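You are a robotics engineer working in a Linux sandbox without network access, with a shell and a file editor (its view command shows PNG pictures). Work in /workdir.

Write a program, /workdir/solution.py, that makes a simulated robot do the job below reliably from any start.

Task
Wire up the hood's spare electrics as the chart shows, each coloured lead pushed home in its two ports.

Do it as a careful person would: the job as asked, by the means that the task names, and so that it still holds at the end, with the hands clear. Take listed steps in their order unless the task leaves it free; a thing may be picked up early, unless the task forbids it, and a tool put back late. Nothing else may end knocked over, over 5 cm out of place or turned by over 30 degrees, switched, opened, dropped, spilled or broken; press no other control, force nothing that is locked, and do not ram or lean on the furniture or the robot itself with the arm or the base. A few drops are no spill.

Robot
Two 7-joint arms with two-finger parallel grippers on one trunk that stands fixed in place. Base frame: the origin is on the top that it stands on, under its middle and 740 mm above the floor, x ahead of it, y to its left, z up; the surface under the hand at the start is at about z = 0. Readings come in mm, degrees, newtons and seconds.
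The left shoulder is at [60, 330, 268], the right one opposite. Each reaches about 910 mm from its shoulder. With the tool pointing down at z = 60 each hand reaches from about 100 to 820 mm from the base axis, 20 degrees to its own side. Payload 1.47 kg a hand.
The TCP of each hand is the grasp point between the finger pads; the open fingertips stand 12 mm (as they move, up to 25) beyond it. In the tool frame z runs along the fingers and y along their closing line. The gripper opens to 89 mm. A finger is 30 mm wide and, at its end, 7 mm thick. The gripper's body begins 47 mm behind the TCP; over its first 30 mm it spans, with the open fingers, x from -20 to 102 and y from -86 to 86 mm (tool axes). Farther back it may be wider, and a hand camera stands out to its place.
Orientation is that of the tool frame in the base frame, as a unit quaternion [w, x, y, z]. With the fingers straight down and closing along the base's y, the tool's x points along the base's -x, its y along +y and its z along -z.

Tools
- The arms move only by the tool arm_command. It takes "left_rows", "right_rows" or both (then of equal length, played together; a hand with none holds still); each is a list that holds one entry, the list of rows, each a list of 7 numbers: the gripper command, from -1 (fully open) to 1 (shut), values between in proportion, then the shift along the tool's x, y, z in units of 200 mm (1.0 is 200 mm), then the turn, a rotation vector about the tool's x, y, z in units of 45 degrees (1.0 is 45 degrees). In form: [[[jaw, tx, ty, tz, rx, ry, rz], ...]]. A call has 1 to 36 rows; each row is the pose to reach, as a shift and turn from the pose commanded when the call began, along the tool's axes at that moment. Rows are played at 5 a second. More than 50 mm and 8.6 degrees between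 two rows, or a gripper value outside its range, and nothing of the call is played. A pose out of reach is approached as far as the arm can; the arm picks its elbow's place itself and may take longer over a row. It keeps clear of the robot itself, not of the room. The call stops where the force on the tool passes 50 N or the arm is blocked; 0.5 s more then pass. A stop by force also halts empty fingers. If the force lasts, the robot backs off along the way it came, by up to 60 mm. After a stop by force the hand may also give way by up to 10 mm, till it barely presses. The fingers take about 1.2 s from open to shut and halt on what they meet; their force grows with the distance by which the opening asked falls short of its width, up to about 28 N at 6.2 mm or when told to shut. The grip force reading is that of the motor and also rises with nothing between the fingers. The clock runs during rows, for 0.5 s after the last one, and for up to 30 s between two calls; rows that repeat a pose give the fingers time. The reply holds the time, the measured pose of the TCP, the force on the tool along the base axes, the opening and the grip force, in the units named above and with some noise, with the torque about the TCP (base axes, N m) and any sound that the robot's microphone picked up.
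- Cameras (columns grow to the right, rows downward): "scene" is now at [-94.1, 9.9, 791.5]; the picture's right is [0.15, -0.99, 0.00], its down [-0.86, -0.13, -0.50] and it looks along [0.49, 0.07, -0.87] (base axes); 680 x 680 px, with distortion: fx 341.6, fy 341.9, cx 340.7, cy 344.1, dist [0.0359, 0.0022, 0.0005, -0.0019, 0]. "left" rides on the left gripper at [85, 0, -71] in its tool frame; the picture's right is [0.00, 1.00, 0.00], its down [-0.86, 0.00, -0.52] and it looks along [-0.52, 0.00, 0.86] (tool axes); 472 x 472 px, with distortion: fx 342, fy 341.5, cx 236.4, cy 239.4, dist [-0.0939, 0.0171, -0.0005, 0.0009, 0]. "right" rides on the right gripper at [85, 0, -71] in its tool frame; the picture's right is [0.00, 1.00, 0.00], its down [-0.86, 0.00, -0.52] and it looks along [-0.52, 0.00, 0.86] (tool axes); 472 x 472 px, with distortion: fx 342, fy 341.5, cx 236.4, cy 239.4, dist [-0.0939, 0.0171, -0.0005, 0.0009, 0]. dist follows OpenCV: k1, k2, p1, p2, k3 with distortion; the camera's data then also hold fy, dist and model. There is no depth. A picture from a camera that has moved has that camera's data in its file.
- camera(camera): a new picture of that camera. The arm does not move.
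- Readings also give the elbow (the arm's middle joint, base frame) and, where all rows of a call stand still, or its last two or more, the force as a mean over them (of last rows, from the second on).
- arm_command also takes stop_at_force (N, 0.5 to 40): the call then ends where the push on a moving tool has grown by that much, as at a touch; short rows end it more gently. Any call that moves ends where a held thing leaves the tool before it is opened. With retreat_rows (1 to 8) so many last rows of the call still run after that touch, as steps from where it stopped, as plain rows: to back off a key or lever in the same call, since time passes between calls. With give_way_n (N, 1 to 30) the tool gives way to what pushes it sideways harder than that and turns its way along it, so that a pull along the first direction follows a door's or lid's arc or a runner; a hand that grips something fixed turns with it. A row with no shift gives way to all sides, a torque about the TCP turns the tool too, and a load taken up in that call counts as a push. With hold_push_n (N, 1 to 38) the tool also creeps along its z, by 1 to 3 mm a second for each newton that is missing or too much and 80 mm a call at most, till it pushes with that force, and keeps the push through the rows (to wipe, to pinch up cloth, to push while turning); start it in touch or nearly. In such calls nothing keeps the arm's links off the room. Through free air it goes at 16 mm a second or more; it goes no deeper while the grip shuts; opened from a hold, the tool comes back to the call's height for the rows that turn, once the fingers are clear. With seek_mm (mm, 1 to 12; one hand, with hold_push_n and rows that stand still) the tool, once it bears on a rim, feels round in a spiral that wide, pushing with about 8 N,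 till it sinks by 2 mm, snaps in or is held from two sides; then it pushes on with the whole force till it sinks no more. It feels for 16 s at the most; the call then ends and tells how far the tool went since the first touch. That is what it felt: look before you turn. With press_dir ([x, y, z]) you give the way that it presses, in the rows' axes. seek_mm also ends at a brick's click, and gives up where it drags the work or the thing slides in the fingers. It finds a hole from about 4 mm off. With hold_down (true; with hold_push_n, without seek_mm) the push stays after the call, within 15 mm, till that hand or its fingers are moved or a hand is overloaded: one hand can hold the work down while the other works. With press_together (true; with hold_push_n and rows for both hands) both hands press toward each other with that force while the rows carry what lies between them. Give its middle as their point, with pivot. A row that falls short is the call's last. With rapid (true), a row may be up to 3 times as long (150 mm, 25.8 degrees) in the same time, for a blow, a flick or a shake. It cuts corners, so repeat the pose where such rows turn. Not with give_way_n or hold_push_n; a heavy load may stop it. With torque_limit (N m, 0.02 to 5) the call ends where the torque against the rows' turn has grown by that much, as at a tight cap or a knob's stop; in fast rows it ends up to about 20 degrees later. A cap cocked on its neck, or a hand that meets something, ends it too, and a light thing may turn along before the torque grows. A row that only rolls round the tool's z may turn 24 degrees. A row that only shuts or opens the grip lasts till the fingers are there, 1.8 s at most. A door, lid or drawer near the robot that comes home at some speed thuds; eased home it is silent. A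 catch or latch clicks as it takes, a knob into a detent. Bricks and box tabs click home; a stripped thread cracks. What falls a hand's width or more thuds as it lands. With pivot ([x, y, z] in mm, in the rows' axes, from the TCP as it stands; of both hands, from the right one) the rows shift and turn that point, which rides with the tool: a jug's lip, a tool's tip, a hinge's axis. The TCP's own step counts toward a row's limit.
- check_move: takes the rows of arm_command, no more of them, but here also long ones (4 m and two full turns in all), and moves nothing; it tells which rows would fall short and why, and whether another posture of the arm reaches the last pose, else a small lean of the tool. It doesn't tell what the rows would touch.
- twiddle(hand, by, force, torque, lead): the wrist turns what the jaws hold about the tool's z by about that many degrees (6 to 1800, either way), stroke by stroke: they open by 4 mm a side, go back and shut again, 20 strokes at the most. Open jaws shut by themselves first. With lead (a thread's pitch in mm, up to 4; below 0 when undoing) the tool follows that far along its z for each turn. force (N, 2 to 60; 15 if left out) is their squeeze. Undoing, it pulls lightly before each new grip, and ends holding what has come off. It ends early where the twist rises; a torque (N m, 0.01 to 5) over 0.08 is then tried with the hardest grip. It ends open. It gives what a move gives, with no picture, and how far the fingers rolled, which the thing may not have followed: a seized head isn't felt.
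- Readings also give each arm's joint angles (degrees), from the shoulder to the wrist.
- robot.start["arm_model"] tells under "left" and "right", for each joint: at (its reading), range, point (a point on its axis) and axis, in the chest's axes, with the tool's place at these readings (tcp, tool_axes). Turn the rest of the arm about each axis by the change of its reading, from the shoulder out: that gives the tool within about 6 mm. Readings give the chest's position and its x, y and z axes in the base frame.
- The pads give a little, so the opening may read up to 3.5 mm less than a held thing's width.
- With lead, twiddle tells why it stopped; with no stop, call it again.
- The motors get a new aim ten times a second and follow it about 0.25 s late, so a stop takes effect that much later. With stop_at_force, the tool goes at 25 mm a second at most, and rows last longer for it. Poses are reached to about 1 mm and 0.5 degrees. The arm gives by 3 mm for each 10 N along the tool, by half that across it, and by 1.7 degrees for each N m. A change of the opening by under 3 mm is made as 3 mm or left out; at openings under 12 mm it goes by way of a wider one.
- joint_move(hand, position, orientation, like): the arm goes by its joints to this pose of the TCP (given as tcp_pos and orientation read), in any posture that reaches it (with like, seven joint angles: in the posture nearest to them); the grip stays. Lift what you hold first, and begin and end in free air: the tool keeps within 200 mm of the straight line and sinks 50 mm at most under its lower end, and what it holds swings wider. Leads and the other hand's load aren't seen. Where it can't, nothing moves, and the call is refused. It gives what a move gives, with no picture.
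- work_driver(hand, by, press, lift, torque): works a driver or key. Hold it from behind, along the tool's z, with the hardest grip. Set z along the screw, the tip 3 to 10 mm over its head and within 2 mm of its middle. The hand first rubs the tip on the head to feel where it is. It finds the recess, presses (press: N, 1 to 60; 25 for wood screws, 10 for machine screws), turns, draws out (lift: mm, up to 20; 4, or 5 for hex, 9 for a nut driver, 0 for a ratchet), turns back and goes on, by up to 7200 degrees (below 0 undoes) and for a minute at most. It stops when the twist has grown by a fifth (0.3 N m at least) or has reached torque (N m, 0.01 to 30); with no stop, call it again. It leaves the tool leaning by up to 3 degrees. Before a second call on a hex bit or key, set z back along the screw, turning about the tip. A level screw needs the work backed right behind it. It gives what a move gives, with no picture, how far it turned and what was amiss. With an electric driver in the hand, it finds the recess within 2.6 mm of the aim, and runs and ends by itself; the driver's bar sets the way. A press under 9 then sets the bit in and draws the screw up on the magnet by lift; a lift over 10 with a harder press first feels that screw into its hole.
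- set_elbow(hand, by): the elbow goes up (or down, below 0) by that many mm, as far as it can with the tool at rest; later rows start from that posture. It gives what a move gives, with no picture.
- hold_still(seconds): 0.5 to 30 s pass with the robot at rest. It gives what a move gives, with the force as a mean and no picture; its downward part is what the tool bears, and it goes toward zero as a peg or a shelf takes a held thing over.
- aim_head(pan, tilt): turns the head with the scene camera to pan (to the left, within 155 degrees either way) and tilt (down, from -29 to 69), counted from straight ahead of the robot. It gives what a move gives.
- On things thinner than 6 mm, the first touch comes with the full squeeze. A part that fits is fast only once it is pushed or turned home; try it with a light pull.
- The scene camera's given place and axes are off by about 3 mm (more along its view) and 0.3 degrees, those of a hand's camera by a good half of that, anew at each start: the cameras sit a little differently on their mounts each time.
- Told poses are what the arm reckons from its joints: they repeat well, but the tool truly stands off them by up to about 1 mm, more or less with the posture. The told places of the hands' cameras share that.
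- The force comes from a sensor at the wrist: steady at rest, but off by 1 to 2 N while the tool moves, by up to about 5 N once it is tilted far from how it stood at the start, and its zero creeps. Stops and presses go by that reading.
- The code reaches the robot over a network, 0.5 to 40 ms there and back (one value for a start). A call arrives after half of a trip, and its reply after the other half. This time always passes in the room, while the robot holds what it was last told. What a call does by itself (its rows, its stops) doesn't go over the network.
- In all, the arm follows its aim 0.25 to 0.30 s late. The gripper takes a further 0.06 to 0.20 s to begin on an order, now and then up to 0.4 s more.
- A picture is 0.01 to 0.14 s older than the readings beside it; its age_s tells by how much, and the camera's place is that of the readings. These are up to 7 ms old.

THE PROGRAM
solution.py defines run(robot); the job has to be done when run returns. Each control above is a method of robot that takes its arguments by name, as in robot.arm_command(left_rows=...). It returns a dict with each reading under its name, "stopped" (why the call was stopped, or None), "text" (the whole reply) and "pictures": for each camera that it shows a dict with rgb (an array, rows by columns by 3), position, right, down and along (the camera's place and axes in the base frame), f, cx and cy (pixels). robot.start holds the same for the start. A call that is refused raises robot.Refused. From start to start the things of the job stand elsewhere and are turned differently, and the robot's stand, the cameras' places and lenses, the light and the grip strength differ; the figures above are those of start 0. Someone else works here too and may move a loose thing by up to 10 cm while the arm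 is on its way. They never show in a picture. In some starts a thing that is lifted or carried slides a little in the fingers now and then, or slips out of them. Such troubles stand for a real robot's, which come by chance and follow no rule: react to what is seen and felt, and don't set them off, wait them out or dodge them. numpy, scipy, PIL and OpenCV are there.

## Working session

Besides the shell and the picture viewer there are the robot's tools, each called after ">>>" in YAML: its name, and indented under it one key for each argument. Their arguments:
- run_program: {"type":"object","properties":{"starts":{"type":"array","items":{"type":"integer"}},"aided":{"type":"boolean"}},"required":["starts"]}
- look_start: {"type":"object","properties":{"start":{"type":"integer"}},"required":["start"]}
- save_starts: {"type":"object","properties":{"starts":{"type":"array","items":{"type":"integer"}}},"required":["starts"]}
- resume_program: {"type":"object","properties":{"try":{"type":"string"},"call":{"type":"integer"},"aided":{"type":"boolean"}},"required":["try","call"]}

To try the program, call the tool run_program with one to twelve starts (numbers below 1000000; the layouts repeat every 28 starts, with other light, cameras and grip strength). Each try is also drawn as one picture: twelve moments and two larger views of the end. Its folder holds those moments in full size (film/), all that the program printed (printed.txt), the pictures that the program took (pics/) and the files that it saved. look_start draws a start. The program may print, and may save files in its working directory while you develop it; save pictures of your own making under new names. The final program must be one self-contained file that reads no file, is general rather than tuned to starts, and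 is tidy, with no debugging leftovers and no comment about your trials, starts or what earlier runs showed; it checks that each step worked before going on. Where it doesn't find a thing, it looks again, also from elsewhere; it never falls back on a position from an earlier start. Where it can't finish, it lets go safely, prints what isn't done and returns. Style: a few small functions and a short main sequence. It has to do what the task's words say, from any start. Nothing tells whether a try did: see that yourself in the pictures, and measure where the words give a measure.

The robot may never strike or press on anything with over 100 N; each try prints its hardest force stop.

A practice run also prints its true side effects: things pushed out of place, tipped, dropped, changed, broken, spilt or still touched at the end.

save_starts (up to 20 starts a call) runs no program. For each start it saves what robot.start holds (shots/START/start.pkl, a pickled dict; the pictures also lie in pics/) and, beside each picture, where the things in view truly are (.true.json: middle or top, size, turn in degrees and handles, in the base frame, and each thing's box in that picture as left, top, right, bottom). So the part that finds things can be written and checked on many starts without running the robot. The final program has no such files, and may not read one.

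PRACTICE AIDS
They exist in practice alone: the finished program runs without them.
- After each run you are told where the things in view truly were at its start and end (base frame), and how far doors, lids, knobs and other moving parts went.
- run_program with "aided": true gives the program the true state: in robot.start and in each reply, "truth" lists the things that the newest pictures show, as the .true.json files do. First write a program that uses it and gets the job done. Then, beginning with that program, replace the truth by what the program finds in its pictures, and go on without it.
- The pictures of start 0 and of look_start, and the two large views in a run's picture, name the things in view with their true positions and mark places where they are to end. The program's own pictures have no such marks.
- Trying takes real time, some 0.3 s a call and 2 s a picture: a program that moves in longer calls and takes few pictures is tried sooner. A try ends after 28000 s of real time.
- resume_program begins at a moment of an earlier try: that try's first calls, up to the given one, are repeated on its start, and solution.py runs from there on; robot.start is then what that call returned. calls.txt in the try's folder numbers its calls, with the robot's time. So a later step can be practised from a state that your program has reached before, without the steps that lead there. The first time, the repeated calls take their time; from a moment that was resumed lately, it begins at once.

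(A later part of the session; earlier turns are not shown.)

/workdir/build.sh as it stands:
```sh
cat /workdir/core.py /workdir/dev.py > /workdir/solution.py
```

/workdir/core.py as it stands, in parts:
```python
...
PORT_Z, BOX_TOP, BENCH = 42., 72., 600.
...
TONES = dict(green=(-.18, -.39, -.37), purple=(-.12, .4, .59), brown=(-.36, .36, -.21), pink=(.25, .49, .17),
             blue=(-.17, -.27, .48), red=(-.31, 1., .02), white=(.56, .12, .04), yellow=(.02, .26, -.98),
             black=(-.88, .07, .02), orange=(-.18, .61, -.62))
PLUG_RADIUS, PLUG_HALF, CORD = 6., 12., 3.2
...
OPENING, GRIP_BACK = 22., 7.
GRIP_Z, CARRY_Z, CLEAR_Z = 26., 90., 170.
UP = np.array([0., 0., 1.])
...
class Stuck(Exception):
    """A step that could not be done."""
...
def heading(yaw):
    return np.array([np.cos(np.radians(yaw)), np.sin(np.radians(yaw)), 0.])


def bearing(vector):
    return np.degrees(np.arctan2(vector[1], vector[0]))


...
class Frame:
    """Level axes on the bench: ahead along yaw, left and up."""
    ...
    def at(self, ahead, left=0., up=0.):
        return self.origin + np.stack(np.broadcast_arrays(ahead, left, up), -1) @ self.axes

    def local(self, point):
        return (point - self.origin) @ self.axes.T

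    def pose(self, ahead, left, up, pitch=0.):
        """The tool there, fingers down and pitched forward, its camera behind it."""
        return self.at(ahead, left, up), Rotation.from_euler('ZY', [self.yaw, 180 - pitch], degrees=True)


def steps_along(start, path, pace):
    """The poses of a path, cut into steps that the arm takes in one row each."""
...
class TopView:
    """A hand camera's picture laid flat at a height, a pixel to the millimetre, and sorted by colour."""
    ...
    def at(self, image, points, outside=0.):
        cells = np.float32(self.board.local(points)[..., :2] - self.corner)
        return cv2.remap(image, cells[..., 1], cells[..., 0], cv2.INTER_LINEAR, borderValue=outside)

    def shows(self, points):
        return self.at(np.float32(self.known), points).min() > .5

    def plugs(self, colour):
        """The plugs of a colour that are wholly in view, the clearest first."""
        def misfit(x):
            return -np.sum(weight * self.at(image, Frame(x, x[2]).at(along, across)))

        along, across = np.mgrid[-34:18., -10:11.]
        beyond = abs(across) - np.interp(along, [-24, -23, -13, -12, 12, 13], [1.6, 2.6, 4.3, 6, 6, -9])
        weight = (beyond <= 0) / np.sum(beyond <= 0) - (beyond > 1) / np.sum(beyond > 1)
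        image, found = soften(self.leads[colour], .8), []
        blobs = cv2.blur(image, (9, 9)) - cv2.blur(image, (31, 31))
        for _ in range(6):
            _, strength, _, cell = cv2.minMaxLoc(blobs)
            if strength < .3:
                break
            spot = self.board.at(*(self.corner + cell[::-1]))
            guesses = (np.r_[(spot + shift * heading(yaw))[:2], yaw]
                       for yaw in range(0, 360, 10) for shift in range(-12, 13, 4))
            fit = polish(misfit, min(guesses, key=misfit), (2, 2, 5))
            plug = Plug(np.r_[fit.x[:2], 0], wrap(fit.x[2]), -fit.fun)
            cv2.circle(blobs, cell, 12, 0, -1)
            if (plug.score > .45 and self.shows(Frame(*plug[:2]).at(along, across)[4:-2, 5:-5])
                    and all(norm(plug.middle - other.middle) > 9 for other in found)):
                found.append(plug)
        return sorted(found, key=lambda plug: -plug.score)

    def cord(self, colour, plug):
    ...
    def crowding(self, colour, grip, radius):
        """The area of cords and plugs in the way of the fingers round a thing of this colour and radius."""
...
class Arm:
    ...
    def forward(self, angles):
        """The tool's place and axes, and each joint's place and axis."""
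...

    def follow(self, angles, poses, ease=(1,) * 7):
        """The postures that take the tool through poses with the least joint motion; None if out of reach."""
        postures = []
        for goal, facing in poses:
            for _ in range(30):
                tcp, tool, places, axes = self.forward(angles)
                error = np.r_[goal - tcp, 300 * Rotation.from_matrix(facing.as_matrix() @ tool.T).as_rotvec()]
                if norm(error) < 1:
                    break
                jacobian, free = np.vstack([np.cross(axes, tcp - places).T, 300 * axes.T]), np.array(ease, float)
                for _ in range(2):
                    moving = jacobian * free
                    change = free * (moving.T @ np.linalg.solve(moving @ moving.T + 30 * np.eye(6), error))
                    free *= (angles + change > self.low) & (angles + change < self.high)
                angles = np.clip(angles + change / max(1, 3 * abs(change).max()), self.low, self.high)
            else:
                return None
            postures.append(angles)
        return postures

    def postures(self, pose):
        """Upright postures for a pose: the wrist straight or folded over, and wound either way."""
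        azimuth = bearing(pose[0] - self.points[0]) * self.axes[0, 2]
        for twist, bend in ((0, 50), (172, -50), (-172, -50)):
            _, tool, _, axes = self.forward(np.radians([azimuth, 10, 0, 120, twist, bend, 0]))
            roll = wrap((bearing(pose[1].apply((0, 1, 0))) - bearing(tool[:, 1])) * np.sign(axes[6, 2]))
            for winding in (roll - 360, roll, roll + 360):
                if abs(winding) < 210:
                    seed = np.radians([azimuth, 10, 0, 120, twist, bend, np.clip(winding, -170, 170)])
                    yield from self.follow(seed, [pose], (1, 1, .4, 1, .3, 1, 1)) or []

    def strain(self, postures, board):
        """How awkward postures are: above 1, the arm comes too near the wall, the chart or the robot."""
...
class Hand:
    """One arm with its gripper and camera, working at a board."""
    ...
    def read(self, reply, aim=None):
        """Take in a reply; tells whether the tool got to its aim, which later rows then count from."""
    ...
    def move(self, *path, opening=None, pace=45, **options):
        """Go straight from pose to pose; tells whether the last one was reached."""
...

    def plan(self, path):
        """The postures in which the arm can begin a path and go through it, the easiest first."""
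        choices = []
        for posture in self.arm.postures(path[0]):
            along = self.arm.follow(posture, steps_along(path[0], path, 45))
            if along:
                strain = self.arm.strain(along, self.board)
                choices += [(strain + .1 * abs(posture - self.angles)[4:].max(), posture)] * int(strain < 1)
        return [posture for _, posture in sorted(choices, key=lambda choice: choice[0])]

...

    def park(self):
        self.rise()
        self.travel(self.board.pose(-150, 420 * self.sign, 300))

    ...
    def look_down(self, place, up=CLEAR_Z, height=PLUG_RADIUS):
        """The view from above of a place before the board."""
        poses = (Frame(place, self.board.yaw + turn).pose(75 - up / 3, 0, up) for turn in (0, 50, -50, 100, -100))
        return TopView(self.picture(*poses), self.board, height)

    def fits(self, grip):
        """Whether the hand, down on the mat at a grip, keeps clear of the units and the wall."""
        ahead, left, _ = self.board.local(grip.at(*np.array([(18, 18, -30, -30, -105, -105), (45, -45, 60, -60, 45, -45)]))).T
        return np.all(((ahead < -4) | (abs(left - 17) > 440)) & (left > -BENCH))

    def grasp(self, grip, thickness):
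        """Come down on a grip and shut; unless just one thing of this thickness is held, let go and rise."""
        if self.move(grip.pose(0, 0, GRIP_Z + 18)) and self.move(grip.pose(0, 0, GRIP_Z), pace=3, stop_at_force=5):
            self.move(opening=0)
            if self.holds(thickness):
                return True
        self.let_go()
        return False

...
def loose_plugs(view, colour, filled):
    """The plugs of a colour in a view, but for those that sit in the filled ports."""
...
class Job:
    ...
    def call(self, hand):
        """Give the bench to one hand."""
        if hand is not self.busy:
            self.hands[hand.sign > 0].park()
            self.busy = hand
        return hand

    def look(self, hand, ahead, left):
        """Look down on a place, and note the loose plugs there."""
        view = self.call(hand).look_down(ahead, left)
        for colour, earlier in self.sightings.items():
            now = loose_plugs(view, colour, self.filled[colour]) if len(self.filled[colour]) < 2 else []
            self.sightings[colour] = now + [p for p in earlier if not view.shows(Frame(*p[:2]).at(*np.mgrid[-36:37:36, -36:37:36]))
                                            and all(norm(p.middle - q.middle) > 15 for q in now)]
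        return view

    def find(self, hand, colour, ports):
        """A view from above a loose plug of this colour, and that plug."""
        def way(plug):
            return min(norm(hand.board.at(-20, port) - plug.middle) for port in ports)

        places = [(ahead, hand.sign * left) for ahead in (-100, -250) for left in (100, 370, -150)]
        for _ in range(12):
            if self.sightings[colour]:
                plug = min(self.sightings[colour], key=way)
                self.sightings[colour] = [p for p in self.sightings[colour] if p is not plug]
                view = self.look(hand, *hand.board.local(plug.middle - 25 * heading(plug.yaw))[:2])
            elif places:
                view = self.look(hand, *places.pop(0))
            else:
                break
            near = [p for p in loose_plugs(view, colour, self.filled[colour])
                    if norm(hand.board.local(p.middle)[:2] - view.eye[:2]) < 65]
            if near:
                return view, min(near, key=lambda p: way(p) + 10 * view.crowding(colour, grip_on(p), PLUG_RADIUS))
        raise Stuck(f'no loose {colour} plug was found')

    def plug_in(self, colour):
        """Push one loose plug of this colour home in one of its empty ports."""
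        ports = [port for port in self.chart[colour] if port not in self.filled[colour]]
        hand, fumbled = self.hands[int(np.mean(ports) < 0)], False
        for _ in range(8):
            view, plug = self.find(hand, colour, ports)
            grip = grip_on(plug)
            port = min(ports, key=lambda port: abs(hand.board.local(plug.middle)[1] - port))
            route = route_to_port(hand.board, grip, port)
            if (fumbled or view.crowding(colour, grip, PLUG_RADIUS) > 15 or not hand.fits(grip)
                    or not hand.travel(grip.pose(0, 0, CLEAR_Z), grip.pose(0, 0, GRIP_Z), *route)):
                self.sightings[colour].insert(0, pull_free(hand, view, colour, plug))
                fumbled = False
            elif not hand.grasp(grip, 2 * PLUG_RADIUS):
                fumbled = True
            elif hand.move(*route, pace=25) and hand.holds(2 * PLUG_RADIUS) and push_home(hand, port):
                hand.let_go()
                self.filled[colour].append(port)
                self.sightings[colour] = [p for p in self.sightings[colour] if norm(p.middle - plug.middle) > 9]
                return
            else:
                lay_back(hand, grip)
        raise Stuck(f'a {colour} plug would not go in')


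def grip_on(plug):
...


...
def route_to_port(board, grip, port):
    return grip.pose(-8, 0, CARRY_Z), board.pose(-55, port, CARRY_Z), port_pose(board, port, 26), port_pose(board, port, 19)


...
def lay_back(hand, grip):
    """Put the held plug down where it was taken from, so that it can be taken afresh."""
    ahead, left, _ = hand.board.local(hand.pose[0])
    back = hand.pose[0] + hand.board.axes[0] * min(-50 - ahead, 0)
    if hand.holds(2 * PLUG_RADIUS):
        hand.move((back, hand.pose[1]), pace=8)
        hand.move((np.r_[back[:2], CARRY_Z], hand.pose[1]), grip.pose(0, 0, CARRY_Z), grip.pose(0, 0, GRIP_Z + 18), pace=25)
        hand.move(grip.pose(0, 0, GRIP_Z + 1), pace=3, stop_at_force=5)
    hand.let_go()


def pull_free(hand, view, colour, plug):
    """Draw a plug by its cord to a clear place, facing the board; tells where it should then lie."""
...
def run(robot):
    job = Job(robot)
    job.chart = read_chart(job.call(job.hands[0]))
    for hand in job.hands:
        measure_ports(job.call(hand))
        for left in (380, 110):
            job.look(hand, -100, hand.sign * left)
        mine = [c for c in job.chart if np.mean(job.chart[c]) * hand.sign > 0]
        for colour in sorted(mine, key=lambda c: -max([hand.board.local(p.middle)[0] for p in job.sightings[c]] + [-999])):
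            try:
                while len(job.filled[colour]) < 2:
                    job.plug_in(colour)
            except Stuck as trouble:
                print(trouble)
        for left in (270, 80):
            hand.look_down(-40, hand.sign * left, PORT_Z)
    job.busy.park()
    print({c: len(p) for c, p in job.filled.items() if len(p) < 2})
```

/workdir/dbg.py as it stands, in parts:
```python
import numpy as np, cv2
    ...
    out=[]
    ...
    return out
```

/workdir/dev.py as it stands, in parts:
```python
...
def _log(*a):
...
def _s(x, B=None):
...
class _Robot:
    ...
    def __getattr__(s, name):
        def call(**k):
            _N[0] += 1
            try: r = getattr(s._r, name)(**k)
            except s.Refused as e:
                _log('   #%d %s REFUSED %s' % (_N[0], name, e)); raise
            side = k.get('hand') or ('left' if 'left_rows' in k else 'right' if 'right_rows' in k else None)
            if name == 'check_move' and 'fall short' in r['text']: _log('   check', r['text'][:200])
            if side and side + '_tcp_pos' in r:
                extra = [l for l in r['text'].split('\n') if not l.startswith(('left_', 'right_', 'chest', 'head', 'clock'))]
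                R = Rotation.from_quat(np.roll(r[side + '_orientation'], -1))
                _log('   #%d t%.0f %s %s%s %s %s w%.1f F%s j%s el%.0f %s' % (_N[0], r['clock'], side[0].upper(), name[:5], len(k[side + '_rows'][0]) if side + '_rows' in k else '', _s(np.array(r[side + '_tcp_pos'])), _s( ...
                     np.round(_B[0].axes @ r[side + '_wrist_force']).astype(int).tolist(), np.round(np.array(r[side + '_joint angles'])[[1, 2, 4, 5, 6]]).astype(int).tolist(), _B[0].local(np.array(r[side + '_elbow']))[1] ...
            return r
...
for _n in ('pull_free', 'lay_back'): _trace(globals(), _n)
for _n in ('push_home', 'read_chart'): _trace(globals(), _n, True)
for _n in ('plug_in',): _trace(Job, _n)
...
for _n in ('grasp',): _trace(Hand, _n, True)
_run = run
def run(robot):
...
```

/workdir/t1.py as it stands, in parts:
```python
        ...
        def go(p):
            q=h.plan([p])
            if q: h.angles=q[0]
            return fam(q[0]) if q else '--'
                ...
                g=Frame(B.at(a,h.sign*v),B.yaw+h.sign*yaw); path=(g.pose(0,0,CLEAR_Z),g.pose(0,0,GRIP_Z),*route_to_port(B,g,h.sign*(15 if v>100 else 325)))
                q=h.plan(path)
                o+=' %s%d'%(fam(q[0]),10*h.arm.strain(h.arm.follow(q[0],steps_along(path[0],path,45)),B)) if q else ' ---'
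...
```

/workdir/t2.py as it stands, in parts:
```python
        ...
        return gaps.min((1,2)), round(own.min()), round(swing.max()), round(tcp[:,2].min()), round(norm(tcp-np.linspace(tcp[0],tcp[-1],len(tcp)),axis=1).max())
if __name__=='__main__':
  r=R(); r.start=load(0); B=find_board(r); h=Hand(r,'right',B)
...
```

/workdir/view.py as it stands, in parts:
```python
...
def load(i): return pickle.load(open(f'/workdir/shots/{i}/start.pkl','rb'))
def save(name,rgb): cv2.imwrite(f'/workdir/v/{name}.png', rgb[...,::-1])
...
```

```bash
cd /workdir && sed 's/\(left\|right\) joints allow[^|]*//' runs/010_start6/log.txt | cut -c1-200
```

```text
board [461.1  60.9   0. ] 0.14
   #1 t2 L arm_c1 [-90.6, 217.6, 360.1] y-0 w21.7 F[0, 0, 0] j[-42, -35, -23, 94, -145] el433 
   #2 t7 L joint [-149.9, 420.2, 299.8] y-0 w21.7 F[0, 0, 0] j[-10, 45, -172, -75, -41] el250 
[ -88.  -11.   49.  113. -171.  -75.  -42.] [ -83.  -10.   45.  113. -172.  -75.  -40.]
   #4 t10 R arm_c1 [-76.4, -131.7, 360.7] y-0 w21.7 F[0, 0, 0] j[-12, 0, 0, 84, -142] el-395 
   #5 t12 R joint [-149.2, -419.2, 299.9] y-0 w21.7 F[0, 0, 0] j[-47, -15, -11, 84, -174] el-451 
[  15.  -47.  -15.  142.  -11.   84. -174.] [  16.  -47.  -15.  142.  -11.   84. -174.]
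   #7 t16 R joint [33.0, -525.4, 265.6] y91 w21.7 F[1, 0, 1] j[-18, 25, 125, -11, -54] el-349 stops so far: 1, the hardest at 61 N | stopped (right hand): the force on the tool passed its limit at 61 
   #8 t18 R joint [37.5, -530.7, 267.4] y84 w21.7 F[1, 0, 1] j[-13, 26, 128, -19, -50] el-359 stops so far: 2, the hardest at 61 N | stopped (right hand): the force on the tool passed its limit at 50 
   #9 t19 R joint [43.7, -535.3, 270.1] y77 w21.7 F[1, 0, -1] j[-7, 26, 131, -28, -48] el-374 stops so far: 3, the hardest at 65 N | stopped (right hand): the force on the tool passed its limit at 65 
   #10 t20 R joint [48.5, -540.2, 269.7] y71 w21.7 F[0, 0, 0] j[-2, 26, 134, -36, -46] el-386 stops so far: 4, the hardest at 65 N | stopped (right hand): the force on the tool passed its limit at 64 
   #11 t24 R joint [-50.1, -30.5, 169.9] y0 w21.7 F[0, 0, 0] j[10, 3, 0, 55, -134] el-319 stops so far: 4, the hardest at 65 N
[  46.   10.    0.  115.    0.   55. -134.] [  43.   10.    3.  115.   -0.   55. -134.]
   #12 t28 R joint [-49.3, -29.9, 170.5] y0 w21.7 F[0, 0, 0] j[42, 21, 166, -72, 55] el-243 stops so far: 4, the hardest at 65 N
[ 37.  41.  17.  69. 168. -71.  53.] [ 35.  42.  21.  69. 166. -72.  55.]
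   #13 t36 R joint [-49.6, -30.3, 169.7] y-0 w21.7 F[0, 0, 0] j[42, -19, -166, -72, 37] el-208 stops so far: 4, the hardest at 65 N
[  55.   41.  -17.   69. -168.  -71.   38.] [  56.   42.  -19.   69. -166.  -72.   37.]
   #14 t38 R joint [-200.0, -30.2, 170.2] y0 w21.7 F[0, 0, 0] j[22, -21, -171, -60, 52] el-244 stops so far: 4, the hardest at 65 N
[  75.   22.  -19.   99. -172.  -60.   53.] [  77.   22.  -21.  100. -171.  -60.   52.]
   #15 t42 R joint [-200.0, -30.0, 169.9] y0 w21.7 F[0, 0, 0] j[-7, -6, -1, 52, -119] el-376 stops so far: 4, the hardest at 65 N
[  61.   -7.    0.  134.    0.   52. -119.] [  66.   -7.   -6.  135.   -1.   52. -119.]
   #16 t47 R joint [-199.8, -29.7, 169.9] y-0 w21.7 F[0, 0, 0] j[23, 24, 170, -60, 70] el-268 stops so far: 4, the hardest at 65 N
[ 46.  22.  19.  99. 172. -60.  68.] [ 43.  23.  24.  99. 170. -60.  70.]
   #17 t50 R joint [-49.5, -450.6, 169.9] y0 w21.7 F[0, 0, 0] j[13, 33, 172, -56, -2] el-434 stops so far: 4, the hardest at 65 N
[-39.  13.  34. 114. 172. -56.  -1.] [-38.  13.  33. 114. 172. -56.  -2.]
   #18 t54 R joint [-49.4, -450.0, 170.1] y-0 w21.7 F[0, 0, 0] j[-17, 1, 0, 52, 170] el-382 stops so far: 4, the hardest at 65 N
[-10. -18.  -0. 145.   0.  53. 170.] [-11. -17.   1. 145.   0.  53. 170.]
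   #19 t58 R joint [-49.5, -450.5, 170.4] y-0 w21.7 F[0, 0, 0] j[12, -30, -172, -56, -17] el-385 stops so far: 4, the hardest at 65 N
[  20.   13.  -34.  114. -172.  -56.  -18.] [  17.   12.  -30.  114. -172.  -56.  -17.]
   #20 t61 R joint [-150.0, -400.1, 169.7] y-0 w21.7 F[0, 0, 0] j[-10, 34, -173, -52, -11] el-362 stops so far: 4, the hardest at 65 N
[ -41.  -10.   35.  136. -173.  -53.  -12.] [ -40.  -10.   34.  136. -173.  -52.  -11.]
   #21 t66 R joint [-149.6, -400.2, 170.0] y0 w21.7 F[0, 0, 0] j[-43, 7, 5, 60, 173] el-358 stops so far: 4, the hardest at 65 N
[ -7. -43.   5. 162.   4.  60. 174.] [ -9. -43.   7. 162.   5.  60. 173.]
   #22 t73 R joint [-149.7, -400.2, 170.2] y-0 w21.7 F[0, 0, 0] j[-44, -17, -13, 62, -171] el-449 stops so far: 4, the hardest at 65 N
[  14.  -44.  -15.  162.  -12.   61. -172.] [  15.  -44.  -17.  162.  -13.   62. -171.]
   #23 t78 R joint [-149.8, -399.5, 170.4] y-0 w21.7 F[0, 0, 0] j[-10, -31, 174, -53, 6] el-415 stops so far: 4, the hardest at 65 N
[ 37. -10. -35. 136. 173. -53.   7.] [ 33. -10. -31. 136. 174. -53.   6.]
real 98 s
```

```bash
cd /workdir
python - <<'E'
s=open('core.py').read()
a=s.index("    def plan(self, path):"); b=s.index("    def park(self):")
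s=s[:a]+'''    def way_to(self, posture):
        """The postures on the way to one. A wrist swings wide as it is rewound, so it does that in the open."""
        if np.all(abs(posture - self.angles)[[4, 6]] < (1.5, 3.5)):
            return [posture]
        azimuth = self.arm.azimuth(self.board.at(-130, 180 * self.sign))
        return [np.r_[np.radians([azimuth, -7, 0, 117, 172 * np.sign(q[4]), -72] if abs(q[4]) > 1.5 else
                                 [azimuth, -38, 0, 141, 0, 77]), q[6]] for q in (self.angles, posture)] + [posture]

    def plan(self, path):
        """The ways to postures in which the arm can begin a path and go through it, the easiest first."""
        choices = []
        for posture in self.arm.postures(path[0]):
            way, along = self.way_to(posture), self.arm.follow(posture, steps_along(path[0], path, 45))
            if along:
                between = np.linspace([self.angles, *way[:-1]], way, 7)[1:].reshape(-1, 7)
                strains = self.arm.strain(along, self.board), self.arm.strain(between, self.board)
                choices += [(strains[0] + .2 * len(way), way)] * int(max(strains) < 1)
        return [way for _, way in sorted(choices, key=lambda choice: choice[0])]

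    def travel(self, *path):
        """Go through free air to a path's first pose, in a posture that suits the whole path."""
        for way in self.plan(path)[:1]:
            poses = [self.arm.pose(posture) for posture in way[:-1]] + [path[0]]
            try:
                for (position, rotation), posture in zip(poses, way):
                    reply = self.robot.joint_move(hand=self.side, position=position.tolist(),
                                                  orientation=np.roll(rotation.as_quat(), 1).tolist(),
                                                  like=np.degrees(posture).tolist())
                    if not self.read(reply, (position, rotation)) and reply['stopped']:
                        return False
            except self.robot.Refused:
                return False
            return self.read(self.robot.hold_still(seconds=.5), path[0])
        return False

'''+s[b:]
s=s.replace('''    def follow(self, angles''','''    def pose(self, angles):
        tcp, tool, _, _ = self.forward(angles)
        return tcp, Rotation.from_matrix(tool)

    def azimuth(self, point):
        """The first joint's angle that turns the arm toward a point."""
        return bearing(point - self.points[0]) * self.axes[0, 2]

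    def follow(self, angles''')
s=s.replace("azimuth = bearing(pose[0] - self.points[0]) * self.axes[0, 2]","azimuth = self.azimuth(pose[0])")
s=s.replace('''    def look(self, hand, ahead, left):''','''    def look(self, hand, place, up=CLEAR_Z):''').replace("view = self.call(hand).look_down(ahead, left)","view = self.call(hand).look_down(place, up)")
a=s.index("        places = [(ahead, hand.sign * left)"); b=s.index("    def plug_in(")
s=s[:a]+'''        sweep = [hand.board.at(ahead, hand.sign * left) for ahead in (-130, -230) for left in (110, 370, -150)]
        for _ in range(12):
            if self.sightings[colour]:
                self.sightings[colour].sort(key=way)
                place = self.sightings[colour].pop(0).middle
                view = self.look(hand, place)
                near = [p for p in loose_plugs(view, colour, self.filled[colour]) if norm(p.middle - place) < 50]
                if near:
                    return view, min(near, key=lambda p: way(p) + 10 * view.crowding(colour, grip_on(p), PLUG_RADIUS))
            elif sweep:
                self.look(hand, sweep.pop(0), SURVEY_Z)
        raise Stuck(f'no loose {colour} plug was found')

'''+s[b:]
s=s.replace("GRIP_Z, CARRY_Z, CLEAR_Z = 26., 90., 170.","GRIP_Z, CARRY_Z, CLEAR_Z, SURVEY_Z = 26., 90., 170., 290.")
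s=s.replace("self.sightings[colour].insert(0, pull_free(hand, view, colour, plug))","view = self.look(hand, plug.middle - 50 * heading(plug.yaw))\n                self.sightings[colour].insert(0, pull_free(hand, view, colour, plug))")
s=s.replace("job.look(hand, -100, hand.sign * left)","job.look(hand, hand.board.at(-130, hand.sign * left), SURVEY_Z)")
s=s.replace("hand.look_down(-40, hand.sign * left, PORT_Z)","hand.look_down(hand.board.at(-40, hand.sign * left), CLEAR_Z, PORT_Z)")
s=s.replace("hand.pose[","hand.aim[")
s=s.replace("return grip.pose(-8, 0, CARRY_Z)","return grip.pose(-8, 0, CARRY_Z)")
s=s.replace("if self.move(grip.pose(0, 0, GRIP_Z + 18)) and","if self.move(grip.pose(0, 0, GRIP_Z + 18)) and")
open('core.py','w').write(s)
s=open('dev.py').read()
s=s.replace("extra = [l for l in r['text'].split('\\n') if not l.startswith(('left_', 'right_', 'chest', 'head', 'clock'))]","extra = [l[:110] for l in r['text'].split('\\n') if not l.startswith(('left_', 'right_', 'chest', 'head', 'clock', 'left joints allow', 'right joints allow'))]")
s=s.replace("for _n in ('push_home', 'read_chart')","for _n in ('push_home',)")
s=s.replace("_run = run","""_pl = Hand.plan
def _pl2(self, path):
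    r = _pl(self, path)
    if not r: _log('  no plan', _s(list(path)))
    return r
Hand.plan = _pl2
_cr = TopView.crowding
_fd = Job.find
def _fd2(self, hand, colour, ports):
    v, p = _fd(self, hand, colour, ports); _log('  crowding %.0f fits %s' % (v.crowding(colour, grip_on(p), PLUG_RADIUS), hand.fits(grip_on(p)))); return v, p
Job.find = _fd2
_run = run""")
open('dev.py','w').write(s)
E
sh build.sh; sed -i 's/if q: h.angles=q\[0\]/q=[w[-1] for w in q]\n            if q: h.angles=q[0]/; s/                q=h.plan(path)/                q=[w[-1] for w in h.plan(path)]/' t1.py; python t1.py; python - <<'E'
from core import *
from view import *
from dbg import draw
import pickle
def lv(f):
    pic,o,y,a=pickle.load(open(f,'rb')); pic['rgb']=cv2.imdecode(pic['rgb'],1); return TopView(pic,Frame(o,y),*a)
import time
ims=[]
for n in (1,2,13,14,15,16,18,19):
    t=time.time(); V=lv(f'runs/009_start18/view{n:03d}.pkl'); F=[(c,p) for c in TONES for p in V.plugs(c)]; print(n,V.known.shape,round(time.time()-t,2),[(c[:3],round(p.score,2)) for c,p in F])
E
```

```text
6 [461.  61.   0.] 0.1
  left park N+ chart N- ports ['N-', 'F-'] survey ['F-', 'F-']
   F-: F-2 F-2 F-1 F-1 F-0 F-0 F-0 | F-: N+0 F-3 F-3 F-2 F-2 F-2 F-2 | F-: F-5 F-4 F-4 F-3 F-2 F-2 F-2 | F-: F-2 F-1 F-0 F-0 F-0 F-0 F-0 | F-: F+4 F-5 F-5 F-4 F-3 F-2 F-2 |  0.07
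  right park N- chart N- ports ['N-', 'N-'] survey ['N-', 'N-']
   N-: F+0 F+0 N-2 N-0 N-0 N-0 N+0 | N-: F+0 F+0 N-0 N-0 N-0 N-0 N+1 | N-: F+1 F+1 F+1 N-0 N-0 N-0 N-0 | N+: F-3 F-4 F-2 F-2 N-1 N-1 N-1 | N+: F-6 F-5 F-5 F-6 F-3 F-2 F-2 |  0.07
0 [462.  12.   0.] 0.3
  left park N+ chart N- ports ['N-', 'F+'] survey ['F+', 'F+']
   F+: F+0 F+0 F+0 F+0 F+1 F+1 F-0 | F+: F+1 F+1 F+1 F+1 F+1 F+2 N+2 | F+: F+2 F+2 F+2 F+3 F+3 N-0 F+3 | F+: F+0 F+0 F+0 F+1 F+1 F+2 F+3 | F+: --- F-6 F-5 F-4 N-2 N-1 N-0 |  0.07
  right park N+ chart N- ports ['N-', 'F+'] survey ['F+', 'F+']
   F+: F+0 F+0 F+0 F+0 F+1 F+1 N-0 | F+: F+0 F+0 F+0 F+0 F+0 F+1 N+1 | F+: F+2 F+2 F+2 F+2 F+3 F+3 F+3 | F+: F+1 F+4 F+1 F+1 F+2 F+2 F+3 | F+: --- F-6 F-5 F-4 N-2 N-1 N-0 |  0.07
1 [420. -36.   0.] 0.2
  left park N- chart N- ports ['N-', 'F+'] survey ['F+', 'F+']
   F+: F+0 F+0 F+0 F+0 F+0 F+1 F-1 | F+: F+0 F+0 F+0 F+0 F+0 F+0 N+3 | F+: F+2 F+2 F+2 F+3 F+3 N-0 F+3 | F+: F+2 F+2 F+2 F+3 F+3 F+4 F+4 | F+: F-7 --- --- --- --- F-3 F-3 |  0.06
  right park N+ chart N- ports ['N-', 'F+'] survey ['F+', 'F+']
   F+: F+0 F+0 F+0 F+0 F+0 F+1 F-0 | F+: F+2 F+2 F+2 F+2 F+3 F+2 F-2 | F+: F+5 F+5 F+5 N-0 N-0 N-0 N-0 | F+: F+1 F+4 F+1 F+2 F+2 F+3 F+4 | F+: F+5 F+5 F+5 F+7 F+7 F+5 N-1 |  0.07
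2 [466. -84.   0.] 0.5
  left park N- chart N- ports ['N-', 'N-'] survey ['N-', 'N-']
   N-: F+0 F+0 N-1 N-0 N-0 N-0 N+0 | N-: F+0 F+0 N-0 N-0 N-0 N-0 N+0 | N-: F+1 F+1 N-5 N-0 N-0 N-0 N-0 | N-: F+1 F+1 F+1 N-3 N-1 N-1 N-1 | N-: F-7 F-5 F-4 F-7 N-3 N-2 N-2 |  0.07
  right park N+ chart N- ports ['N-', 'N-'] survey ['N-', 'N+']
   N-: N+0 N+0 N-4 N-2 N-3 N-3 N-3 | N-: N+0 N+0 N-2 N-2 N-3 N-3 N+4 | N-: F+2 F+2 F+2 N-1 N-0 N-0 N-0 | N+: F+1 F+4 F+1 F+1 N-1 N-0 N-0 | N+: F+2 F+2 F+2 F+3 N-1 N-1 N-0 |  0.08
18 [ 465. -191.    0.] 0.7
  left park N- chart N- ports ['N-', 'N-'] survey ['N-', 'N-']
   N-: N+6 N+6 N-0 N-0 N-0 N-0 N+0 | N-: F+0 F+0 N-0 N-0 N-0 N-0 N+0 | N-: --- --- --- N-0 N-0 N-0 N+1 | N-: --- --- --- N-1 N-1 N-1 N-1 | N-: --- --- N-5 N-2 N-0 N-0 N-0 |  0.06
  right park N+ chart F+ ports ['F+', 'F+'] survey ['F+', 'F+']
   F+: F+1 F+1 F+1 F+1 F+1 F+1 F+2 | F+: F+1 F+2 F+3 F+4 F+5 F+6 F-2 | F+: F+2 F+2 F+2 F+2 F+3 F+4 N-0 | F+: F+3 F+4 F+3 F+2 F+2 F+2 F+2 | F+: F+2 F+2 F+1 F+2 F+2 F+3 F+3 |  0.07
8 [390. -11.   0.] 45.0
  left park -- chart N- ports ['N-', 'N-'] survey ['N-', 'F-']
   F-: F-5 F-5 F-6 F-6 F-6 F-5 --- | F-: F+2 F+2 F-6 F-6 F+3 --- --- | N-: N-5 N-0 N-0 N-0 N-0 N+0 N+0 | --: --- --- --- --- --- --- --- | N-: N-3 N-1 N-6 N-9 N+9 N+4 N+3 |  0.07
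  right park N+ chart N+ ports ['N+', 'N+'] survey ['N+', 'N+']
   N+: N+1 N+1 N+1 N+0 F-0 F-0 F-0 | N+: N+0 N+0 N+0 N+1 F-2 F-2 F-2 | N+: N+2 N+2 N+2 N+2 N+3 F-0 F-0 | N+: N-2 N+4 N+2 N+1 N+1 N-2 N-2 | N+: N-2 N+2 N+2 N+2 N+1 F+2 N-2 |  0.07
1 (300, 652) 1.59 [('gre', np.float64(0.85)), ('pur', np.float64(0.9)), ('pur', np.float64(0.89)), ('bro', np.float64(0.82)), ('bro', np.float64(0.8)), ('pin', np.float64(0.87)), ('pin', np.float64(0.87)), ('blu', np.float64(0.87)), ('blu', np.float64(0.86)), ('red', np.float64(0.86)), ('red', np.float64(0.85)), ('whi', np.float64(0.6))]
2 (300, 652) 1.07 [('gre', np.float64(0.89)), ('gre', np.float64(0.89)), ('pur', np.float64(0.85)), ('pur', np.float64(0.84)), ('bro', np.float64(0.7)), ('bro', np.float64(0.69)), ('bro', np.float64(0.55)), ('bro', np.float64(0.54)), ('pin', np.float64(0.84)), ('pin', np.float64(0.79))]
13 (297, 645) 1.44 [('blu', np.float64(0.9)), ('blu', np.float64(0.89)), ('red', np.float64(0.86)), ('red', np.float64(0.86)), ('whi', np.float64(0.73)), ('whi', np.float64(0.69)), ('whi', np.float64(0.59)), ('whi', np.float64(0.59)), ('yel', np.float64(0.82)), ('yel', np.float64(0.8)), ('bla', np.float64(0.73)), ('bla', np.float64(0.7)), ('bla', np.float64(0.58)), ('bla', np.float64(0.58)), ('ora', np.float64(0.78))]
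14 (191, 413) 0.76 [('blu', np.float64(0.91)), ('red', np.float64(0.9)), ('red', np.float64(0.86)), ('whi', np.float64(0.71)), ('whi', np.float64(0.64)), ('whi', np.float64(0.57)), ('whi', np.float64(0.53)), ('yel', np.float64(0.84)), ('yel', np.float64(0.81))]
15 (296, 643) 1.48 [('blu', np.float64(0.89)), ('blu', np.float64(0.89)), ('red', np.float64(0.87)), ('red', np.float64(0.85)), ('whi', np.float64(0.68)), ('whi', np.float64(0.58)), ('yel', np.float64(0.8)), ('yel', np.float64(0.8)), ('yel', np.float64(0.66)), ('bla', np.float64(0.72)), ('bla', np.float64(0.66)), ('bla', np.float64(0.57)), ('bla', np.float64(0.56)), ('ora', np.float64(0.78)), ('ora', np.float64(0.64))]
16 (191, 414) 0.67 [('red', np.float64(0.9)), ('whi', np.float64(0.76)), ('yel', np.float64(0.84)), ('yel', np.float64(0.84)), ('bla', np.float64(0.71)), ('bla', np.float64(0.62))]
18 (190, 413) 0.65 [('bla', np.float64(0.8)), ('bla', np.float64(0.67)), ('ora', np.float64(0.84)), ('ora', np.float64(0.8))]
19 (191, 415) 0.77 [('bla', np.float64(0.7)), ('bla', np.float64(0.69)), ('ora', np.float64(0.83)), ('ora', np.float64(0.81))]
```

```bash
cd /workdir && python - <<'E'
s=open('core.py').read()
s=s.replace('''            if (plug.score > .45 and self.shows(Frame(*plug[:2]).at(along, across)[4:-2, 5:-5])
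                    and all(norm(plug.middle - other.middle) > 9 for other in found)):
                found.append(plug)
        return sorted(found, key=lambda plug: -plug.score)
''','''            found += [plug] * int(plug.score > .45)
        found.sort(key=lambda plug: -plug.score)
        return [plug for k, plug in enumerate(found) if self.shows(Frame(*plug[:2]).at(along, across)[4:-2, 5:-5])
                and not any(np.all(abs(Frame(*other[:2]).local(plug.middle)[:2]) < (30, 9)) for other in found[:k])]
''')
open('core.py','w').write(s)
E
cat > lv.py <<'E'
from core import *
from view import save
import pickle, glob, sys
def lv(f):
    pic,o,y,a=pickle.load(open(f,'rb')); pic['rgb']=cv2.imdecode(pic['rgb'],1); V=TopView(pic,Frame(o,y),*a); V.pic=pic; return V
PAL=np.array([(0,200,0),(150,0,220),(130,70,20),(255,140,200),(0,60,255),(255,0,0),(255,255,255),(255,230,0),(0,0,0),(255,130,0)],np.float32)
def draw(V,k=1.5,marks=(),both=True,title=''):
    out=[]; sh=np.dstack(list(V.leads.values())); F=[(c,p) for c in TONES for p in V.plugs(c)]
    for j,im in enumerate((np.clip(V.rgb*(120/np.median(V.rgb[V.known])),0,255).astype(np.uint8),(sh@PAL+((1-sh.sum(-1))*V.known)[...,None]*(110,125,120)).astype(np.uint8))[:1+both]):
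        im=cv2.resize(np.ascontiguousarray(im[::-1,::-1]),None,fx=k,fy=k,interpolation=cv2.INTER_CUBIC)
        def px(p):
            c=V.board.local(p)[...,:2]-V.corner
            return np.round(((np.array(V.known.shape)-1-c)[...,::-1]+.5)*k-.5).astype(np.int32)
        for n,p in F*(j==both):
            P=Frame(*p[:2]).at(*np.array([(-12,8),(12,8),(26,0),(12,-8),(-12,-8)]).T)
            cv2.polylines(im,[px(P)],True,(0,255,255)); cv2.putText(im,'%s%.2f'%(n[:3],p.score),tuple(px(p.middle-25*heading(p.yaw)).tolist()),0,.35,(0,255,255))
        for m in marks: cv2.polylines(im,[px(np.array(m))],False,(255,0,255))
        cv2.putText(im,title,(3,14),0,.5,(255,255,0))
        out.append(im)
    return out
def grid(ims,n):
    h=max(i.shape[0] for i in ims); w=max(i.shape[1] for i in ims); ims=[np.pad(i,((0,h-i.shape[0]),(0,w-i.shape[1]),(0,0))) for i in ims]
    ims+=[ims[0]*0]*(-len(ims)%n); return np.vstack([np.hstack(ims[k:k+n]) for k in range(0,len(ims),n)])
if __name__=='__main__':
    # python lv.py both|raw run:n,n run:n
    ims=[]
    for a in sys.argv[2:]:
        r,ns=a.split(':'); d=glob.glob(f'runs/{r}')[0] if '_' in r else sorted(glob.glob(f'runs/*_start{r}'))[-1]
        for n in ns.split(','):
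            V=lv(f'{d}/view{int(n):03d}.pkl'); ims+=draw(V,min(1.5,620/V.known.shape[1]),both=sys.argv[1]=='both',title=f'{r}:{n}')
    save('a',grid(ims,2 if sys.argv[1]=='both' and len(ims)<9 else 3 if sys.argv[1]=='raw' else 2))
E
sh build.sh
```

```text
(no output)
```

>>> run_program:
  starts: [0,5,18,21,6,2]

```text
start 0: the program ran to its end; ended at 1278 s after 781 calls; force stops 1, the hardest at 50 N; side effects: none; picture: runs/011_start0/film.png
truly, at the start (base frame, mm): green lead middle [284.0, 443.0, 2.0]; green plug middle [397.0, 438.0, 6.0], turned 79.0 degrees; green plug middle [390.0, 403.0, 6.0], turned 79.0 degrees; purple lead middle [225.0, 328.0, 2.0]; purple plug middle [336.0, 303.0, 6.0], turned 68.0 degrees; purple plug middle [322.0, 269.0, 6.0], turned 68.0 degrees; brown lead middle [282.0, 250.0, 2.0]; brown plug middle [395.0, 238.0, 6.0], turned 75.0 degrees; brown plug middle [386.0, 203.0, 6.0], turned 75.0 degrees; pink lead middle [228.0, 183.0, 2.0]; pink plug middle [329.0, 134.0, 6.0], turned 55.0 degrees; pink plug middle [308.0, 104.0, 6.0], turned 55.0 degrees; blue lead middle [309.0, 61.0, 2.0]; blue plug middle [420.0, 83.0, 6.0], turned 92.0 degrees; blue plug middle [421.0, 47.0, 6.0], turned 92.0 degrees; red lead middle [307.0, 7.0, 2.0]
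truly, at the end (base frame, mm): green lead middle [383.0, 183.0, 30.0]; green plug middle [454.0, 55.0, 42.0], turned 89.0 degrees; green plug middle [454.0, 310.0, 42.0], turned 90.0 degrees; purple lead middle [331.0, 317.0, 13.0]; purple plug middle [454.0, 245.0, 42.0], turned 90.0 degrees; purple plug middle [322.0, 266.0, 6.0], turned 70.0 degrees; brown lead middle [282.0, 250.0, 2.0]; brown plug middle [395.0, 238.0, 6.0], turned 75.0 degrees; brown plug middle [386.0, 203.0, 6.0], turned 75.0 degrees; pink lead middle [362.0, 152.0, 27.0]; pink plug middle [454.0, 85.0, 42.0], turned 90.0 degrees; pink plug middle [454.0, 215.0, 42.0], turned 91.0 degrees; blue lead middle [373.0, 243.0, 22.0]; blue plug middle [454.0, 145.0, 42.0], turned 90.0 degrees; blue plug middle [454.0, 340.0, 42.0], turned 90.0 degrees; red lead middle [138.0, 2.0, 3.0]
a brown plug would not go in
a purple plug would not go in
a red plug would not go in
a orange plug would not go in
a yellow plug would not go in
a black plug would not go in
{'purple': 1, 'brown': 0, 'red': 0, 'yellow': 0, 'black': 0, 'orange': 0}

start 5: the program ran to its end; ended at 1195 s after 756 calls; force stops 1, the hardest at 50 N; side effects: none; picture: runs/011_start5/film.png
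truly, at the start (base frame, mm): green lead middle [283.0, 381.0, 2.0]; green plug middle [396.0, 369.0, 6.0], turned 75.0 degrees; green plug middle [386.0, 334.0, 6.0], turned 75.0 degrees; purple lead middle [260.0, 237.0, 2.0]; purple plug middle [371.0, 260.0, 6.0], turned 93.0 degrees; purple plug middle [372.0, 224.0, 6.0], turned 93.0 degrees; brown lead middle [284.0, 176.0, 2.0]; brown plug middle [397.0, 182.0, 6.0], turned 84.0 degrees; brown plug middle [393.0, 146.0, 6.0], turned 84.0 degrees; pink lead middle [208.0, 61.0, 4.0]; pink plug middle [317.0, 87.0, 6.0], turned 98.0 degrees; pink plug middle [321.0, 52.0, 6.0], turned 93.0 degrees; blue lead middle [288.0, 61.0, 2.0]; blue plug middle [399.0, 41.0, 6.0], turned 71.0 degrees; blue plug middle [387.0, 7.0, 6.0], turned 71.0 degrees; red lead middle [264.0, -115.0, 2.0]
truly, at the end (base frame, mm): green lead middle [383.0, 132.0, 30.0]; green plug middle [454.0, 5.0, 42.0], turned 90.0 degrees; green plug middle [454.0, 260.0, 42.0], turned 90.0 degrees; purple lead middle [189.0, 270.0, 2.0]; purple plug middle [277.0, 328.0, 6.0], turned 96.0 degrees; purple plug middle [315.0, 253.0, 6.0], turned 89.0 degrees; brown lead middle [396.0, 207.0, 32.0]; brown plug middle [454.0, 65.0, 42.0], turned 90.0 degrees; brown plug middle [454.0, 320.0, 42.0], turned -90.0 degrees; pink lead middle [326.0, 198.0, 7.0]; pink plug middle [286.0, 91.0, 6.0], turned -20.0 degrees; pink plug middle [277.0, 106.0, 6.0], turned -39.0 degrees; blue lead middle [371.0, 190.0, 24.0]; blue plug middle [454.0, 95.0, 42.0], turned 90.0 degrees; blue plug middle [453.0, 290.0, 42.0], turned 91.0 degrees; red lead middle [165.0, -58.0, 3.0]
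a purple plug would not go in
a pink plug would not go in
a yellow plug would not go in
a red plug would not go in
a orange plug would not go in
{'purple': 0, 'pink': 0, 'red': 0, 'yellow': 0, 'orange': 0}

start 18: the program ran to its end; ended at 462 s after 306 calls; force stops 1, the hardest at 50 N; side effects: none; picture: runs/011_start18/film.png
truly, at the start (base frame, mm): green lead middle [286.0, 227.0, 2.0]; green plug middle [397.0, 203.0, 6.0], turned 69.0 degrees; green plug middle [384.0, 170.0, 6.0], turned 69.0 degrees; purple lead middle [296.0, 134.0, 2.0]; purple plug middle [408.0, 122.0, 6.0], turned 75.0 degrees; purple plug middle [399.0, 87.0, 6.0], turned 75.0 degrees; brown lead middle [207.0, 32.0, 2.0]; brown plug middle [321.0, 33.0, 6.0], turned 81.0 degrees; brown plug middle [315.0, -2.0, 6.0], turned 81.0 degrees; pink lead middle [281.0, -42.0, 2.0]; pink plug middle [394.0, -36.0, 6.0], turned 84.0 degrees; pink plug middle [390.0, -72.0, 6.0], turned 84.0 degrees; blue lead middle [261.0, -148.0, 2.0]; blue plug middle [372.0, -131.0, 6.0], turned 90.0 degrees; blue plug middle [372.0, -167.0, 6.0], turned 90.0 degrees; red lead middle [274.0, -223.0, 2.0]
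truly, at the end (base frame, mm): green lead middle [387.0, -17.0, 25.0]; green plug middle [454.0, -144.0, 42.0], turned 89.0 degrees; green plug middle [454.0, 110.0, 42.0], turned 90.0 degrees; purple lead middle [377.0, -65.0, 22.0]; purple plug middle [454.0, -174.0, 42.0], turned 89.0 degrees; purple plug middle [454.0, 45.0, 42.0], turned 90.0 degrees; brown lead middle [368.0, 42.0, 24.0]; brown plug middle [454.0, 170.0, 42.0], turned 90.0 degrees; brown plug middle [454.0, -84.0, 42.0], turned 89.0 degrees; pink lead middle [191.0, -99.0, 2.0]; pink plug middle [294.0, -58.0, 6.0], turned 104.0 degrees; pink plug middle [300.0, -70.0, 6.0], turned 110.0 degrees; blue lead middle [385.0, 46.0, 25.0]; blue plug middle [454.0, 140.0, 42.0], turned 90.0 degrees; blue plug middle [454.0, -54.0, 42.0], turned 88.0 degrees; red lead middle [274.0, -225.0, 2.0]
a pink plug would not go in
Traceback (most recent call last):
  File "solution.py", line 771, in run
    try: _run(_Robot(robot))
         ~~~~^^^^^^^^^^^^^^^
  File "solution.py", line 677, in run
    measure_ports(job.call(hand))
    ~~~~~~~~~~~~~^^^^^^^^^^^^^^^^
  File "solution.py", line 530, in measure_ports
    pics = [hand.picture(hand.board.pose(-75, left + shift, 125, 25)) for left in places]
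            ~~~~~~~~~~~~^^^^^^^^^^^^^^^^^^^^^^^^^^^^^^^^^^^^^^^^^^^^^
  File "solution.py", line 472, in picture
    raise Stuck('a viewpoint is out of reach')
<run_path>.Stuck: a viewpoint is out of reach

start 21: the program ran to its end; ended at 1484 s after 924 calls; force stops 0; side effects: none; picture: runs/011_start21/film.png
truly, at the start (base frame, mm): green lead middle [268.0, 369.0, 2.0]; green plug middle [381.0, 357.0, 6.0], turned 75.0 degrees; green plug middle [371.0, 322.0, 6.0], turned 75.0 degrees; purple lead middle [271.0, 288.0, 2.0]; purple plug middle [383.0, 269.0, 6.0], turned 71.0 degrees; purple plug middle [371.0, 235.0, 6.0], turned 71.0 degrees; brown lead middle [217.0, 115.0, 2.0]; brown plug middle [314.0, 173.0, 6.0], turned 112.0 degrees; brown plug middle [327.0, 139.0, 6.0], turned 112.0 degrees; pink lead middle [299.0, 158.0, 6.0]; pink plug middle [411.0, 150.0, 6.0], turned 75.0 degrees; pink plug middle [401.0, 115.0, 6.0], turned 75.0 degrees; blue lead middle [300.0, 76.0, 2.0]; blue plug middle [414.0, 63.0, 6.0], turned 54.0 degrees; blue plug middle [393.0, 34.0, 6.0], turned 54.0 degrees; red lead middle [283.0, -101.0, 2.0]
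truly, at the end (base frame, mm): green lead middle [379.0, 135.0, 37.0]; green plug middle [454.0, 5.0, 42.0], turned 90.0 degrees; green plug middle [454.0, 260.0, 42.0], turned 90.0 degrees; purple lead middle [359.0, 176.0, 23.0]; purple plug middle [453.0, 195.0, 42.0], turned 90.0 degrees; purple plug middle [442.0, 255.0, 6.0], turned -61.0 degrees; brown lead middle [368.0, 186.0, 28.0]; brown plug middle [454.0, 320.0, 42.0], turned -88.0 degrees; brown plug middle [454.0, 65.0, 42.0], turned 90.0 degrees; pink lead middle [351.0, 184.0, 14.0]; pink plug middle [269.0, 132.0, 6.0], turned -48.0 degrees; pink plug middle [451.0, 165.0, 42.0], turned 90.0 degrees; blue lead middle [387.0, 191.0, 22.0]; blue plug middle [454.0, 95.0, 42.0], turned 90.0 degrees; blue plug middle [454.0, 290.0, 42.0], turned 90.0 degrees; red lead middle [92.0, -93.0, 2.0]
a pink plug would not go in
a purple plug would not go in
a orange plug would not go in
a yellow plug would not go in
a red plug would not go in
no loose white plug was found
{'purple': 1, 'pink': 1, 'red': 0, 'white': 1, 'yellow': 0, 'orange': 0}

start 6: the program ran to its end; ended at 1141 s after 692 calls; force stops 0; side effects: pressed on window with the arm or base; picture: runs/011_start6/film.png
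truly, at the start (base frame, mm): green lead middle [217.0, 410.0, 3.0]; green plug middle [330.0, 417.0, 6.0], turned 85.0 degrees; green plug middle [326.0, 382.0, 6.0], turned 83.0 degrees; purple lead middle [308.0, 374.0, 2.0]; purple plug middle [414.0, 414.0, 6.0], turned 101.0 degrees; purple plug middle [421.0, 379.0, 6.0], turned 101.0 degrees; brown lead middle [233.0, 270.0, 2.0]; brown plug middle [344.0, 295.0, 6.0], turned 94.0 degrees; brown plug middle [346.0, 259.0, 6.0], turned 94.0 degrees; pink lead middle [256.0, 209.0, 2.0]; pink plug middle [368.0, 215.0, 6.0], turned 84.0 degrees; pink plug middle [365.0, 179.0, 6.0], turned 84.0 degrees; blue lead middle [254.0, 130.0, 2.0]; blue plug middle [366.0, 116.0, 6.0], turned 74.0 degrees; blue plug middle [356.0, 81.0, 6.0], turned 74.0 degrees; red lead middle [311.0, 1.0, 2.0]
truly, at the end (base frame, mm): green lead middle [172.0, 151.0, 4.0]; green plug middle [67.0, 181.0, 6.0], turned -145.0 degrees; green plug middle [131.0, 280.0, 7.0], turned -143.0 degrees; purple lead middle [374.0, 188.0, 25.0]; purple plug middle [454.0, 75.0, 42.0], turned 89.0 degrees; purple plug middle [453.0, 295.0, 42.0], turned 91.0 degrees; brown lead middle [150.0, 215.0, 4.0]; brown plug middle [216.0, 282.0, 7.0], turned 102.0 degrees; brown plug middle [286.0, 215.0, 6.0], turned 89.0 degrees; pink lead middle [124.0, 199.0, 3.0]; pink plug middle [201.0, 293.0, 6.0], turned 125.0 degrees; pink plug middle [250.0, 170.0, 6.0], turned 84.0 degrees; blue lead middle [375.0, 293.0, 23.0]; blue plug middle [454.0, 195.0, 42.0], turned 90.0 degrees; blue plug middle [453.0, 390.0, 42.0], turned 90.0 degrees; red lead middle [155.0, -9.0, 2.0]
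a viewpoint is out of reach
a brown plug would not go in
a viewpoint is out of reach
a red plug would not go in
a orange plug would not go in
a yellow plug would not go in
a viewpoint is out of reach
raceback (most recent call last):
  File "solution.py", line 771, in run
    try: _run(_Robot(robot))
         ~~~~^^^^^^^^^^^^^^^
  File "solution.py", line 688, in run
    hand.look_down(hand.board.at(-40, hand.sign * left), CLEAR_Z, PORT_Z)
    ~~~~~~~~~~~~~~^^^^^^^^^^^^^^^^^^^^^^^^^^^^^^^^^^^^^^^^^^^^^^^^^^^^^^^
  File "solution.py", line 480, in look_down
    return TopView(self.picture(*poses), self.board, height)
                   ~~~~~~~~~~~~^^^^^^^^
  File "solution.py", line 472, in picture
    raise Stuck('a viewpoint is out of reach')
<run_path>.Stuck: a viewpoint is out of reach

start 2: the program ran to its end; ended at 1377 s after 803 calls; force stops 0; side effects: none; picture: runs/011_start2/film.png
truly, at the start (base frame, mm): green lead middle [248.0, 208.0, 2.0]; green plug middle [324.0, 292.0, 6.0], turned 128.0 degrees; green plug middle [346.0, 264.0, 6.0], turned 128.0 degrees; purple lead middle [313.0, 242.0, 6.0]; purple plug middle [425.0, 244.0, 6.0], turned 82.0 degrees; purple plug middle [420.0, 209.0, 6.0], turned 82.0 degrees; brown lead middle [209.0, 0.0, 2.0]; brown plug middle [318.0, 31.0, 6.0], turned 97.0 degrees; brown plug middle [322.0, -5.0, 6.0], turned 97.0 degrees; pink lead middle [309.0, 73.0, 2.0]; pink plug middle [417.0, 103.0, 6.0], turned 96.0 degrees; pink plug middle [421.0, 67.0, 6.0], turned 96.0 degrees; blue lead middle [294.0, -52.0, 4.0]; blue plug middle [405.0, -37.0, 6.0], turned 91.0 degrees; blue plug middle [407.0, -70.0, 6.0], turned 83.0 degrees; red lead middle [304.0, -89.0, 2.0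]
truly, at the end (base frame, mm): green lead middle [381.0, 83.0, 30.0]; green plug middle [454.0, -44.0, 42.0], turned 89.0 degrees; green plug middle [454.0, 210.0, 42.0], turned 90.0 degrees; purple lead middle [380.0, 35.0, 27.0]; purple plug middle [454.0, -75.0, 42.0], turned 90.0 degrees; purple plug middle [454.0, 145.0, 42.0], turned 90.0 degrees; brown lead middle [382.0, 143.0, 33.0]; brown plug middle [454.0, 15.0, 42.0], turned 90.0 degrees; brown plug middle [454.0, 270.0, 42.0], turned 90.0 degrees; pink lead middle [344.0, 97.0, 10.0]; pink plug middle [444.0, 111.0, 6.0], turned 81.0 degrees; pink plug middle [454.0, 115.0, 42.0], turned 90.0 degrees; blue lead middle [403.0, 172.0, 27.0]; blue plug middle [452.0, 45.0, 42.0], turned 90.0 degrees; blue plug middle [454.0, 240.0, 42.0], turned 90.0 degrees; red lead middle [118.0, -37.0, 3.0]
no loose pink plug was found
a yellow plug would not go in
a red plug would not go in
no loose black plug was found
a orange plug would not go in
{'pink': 1, 'red': 0, 'yellow': 0, 'black': 1, 'orange': 0}
```

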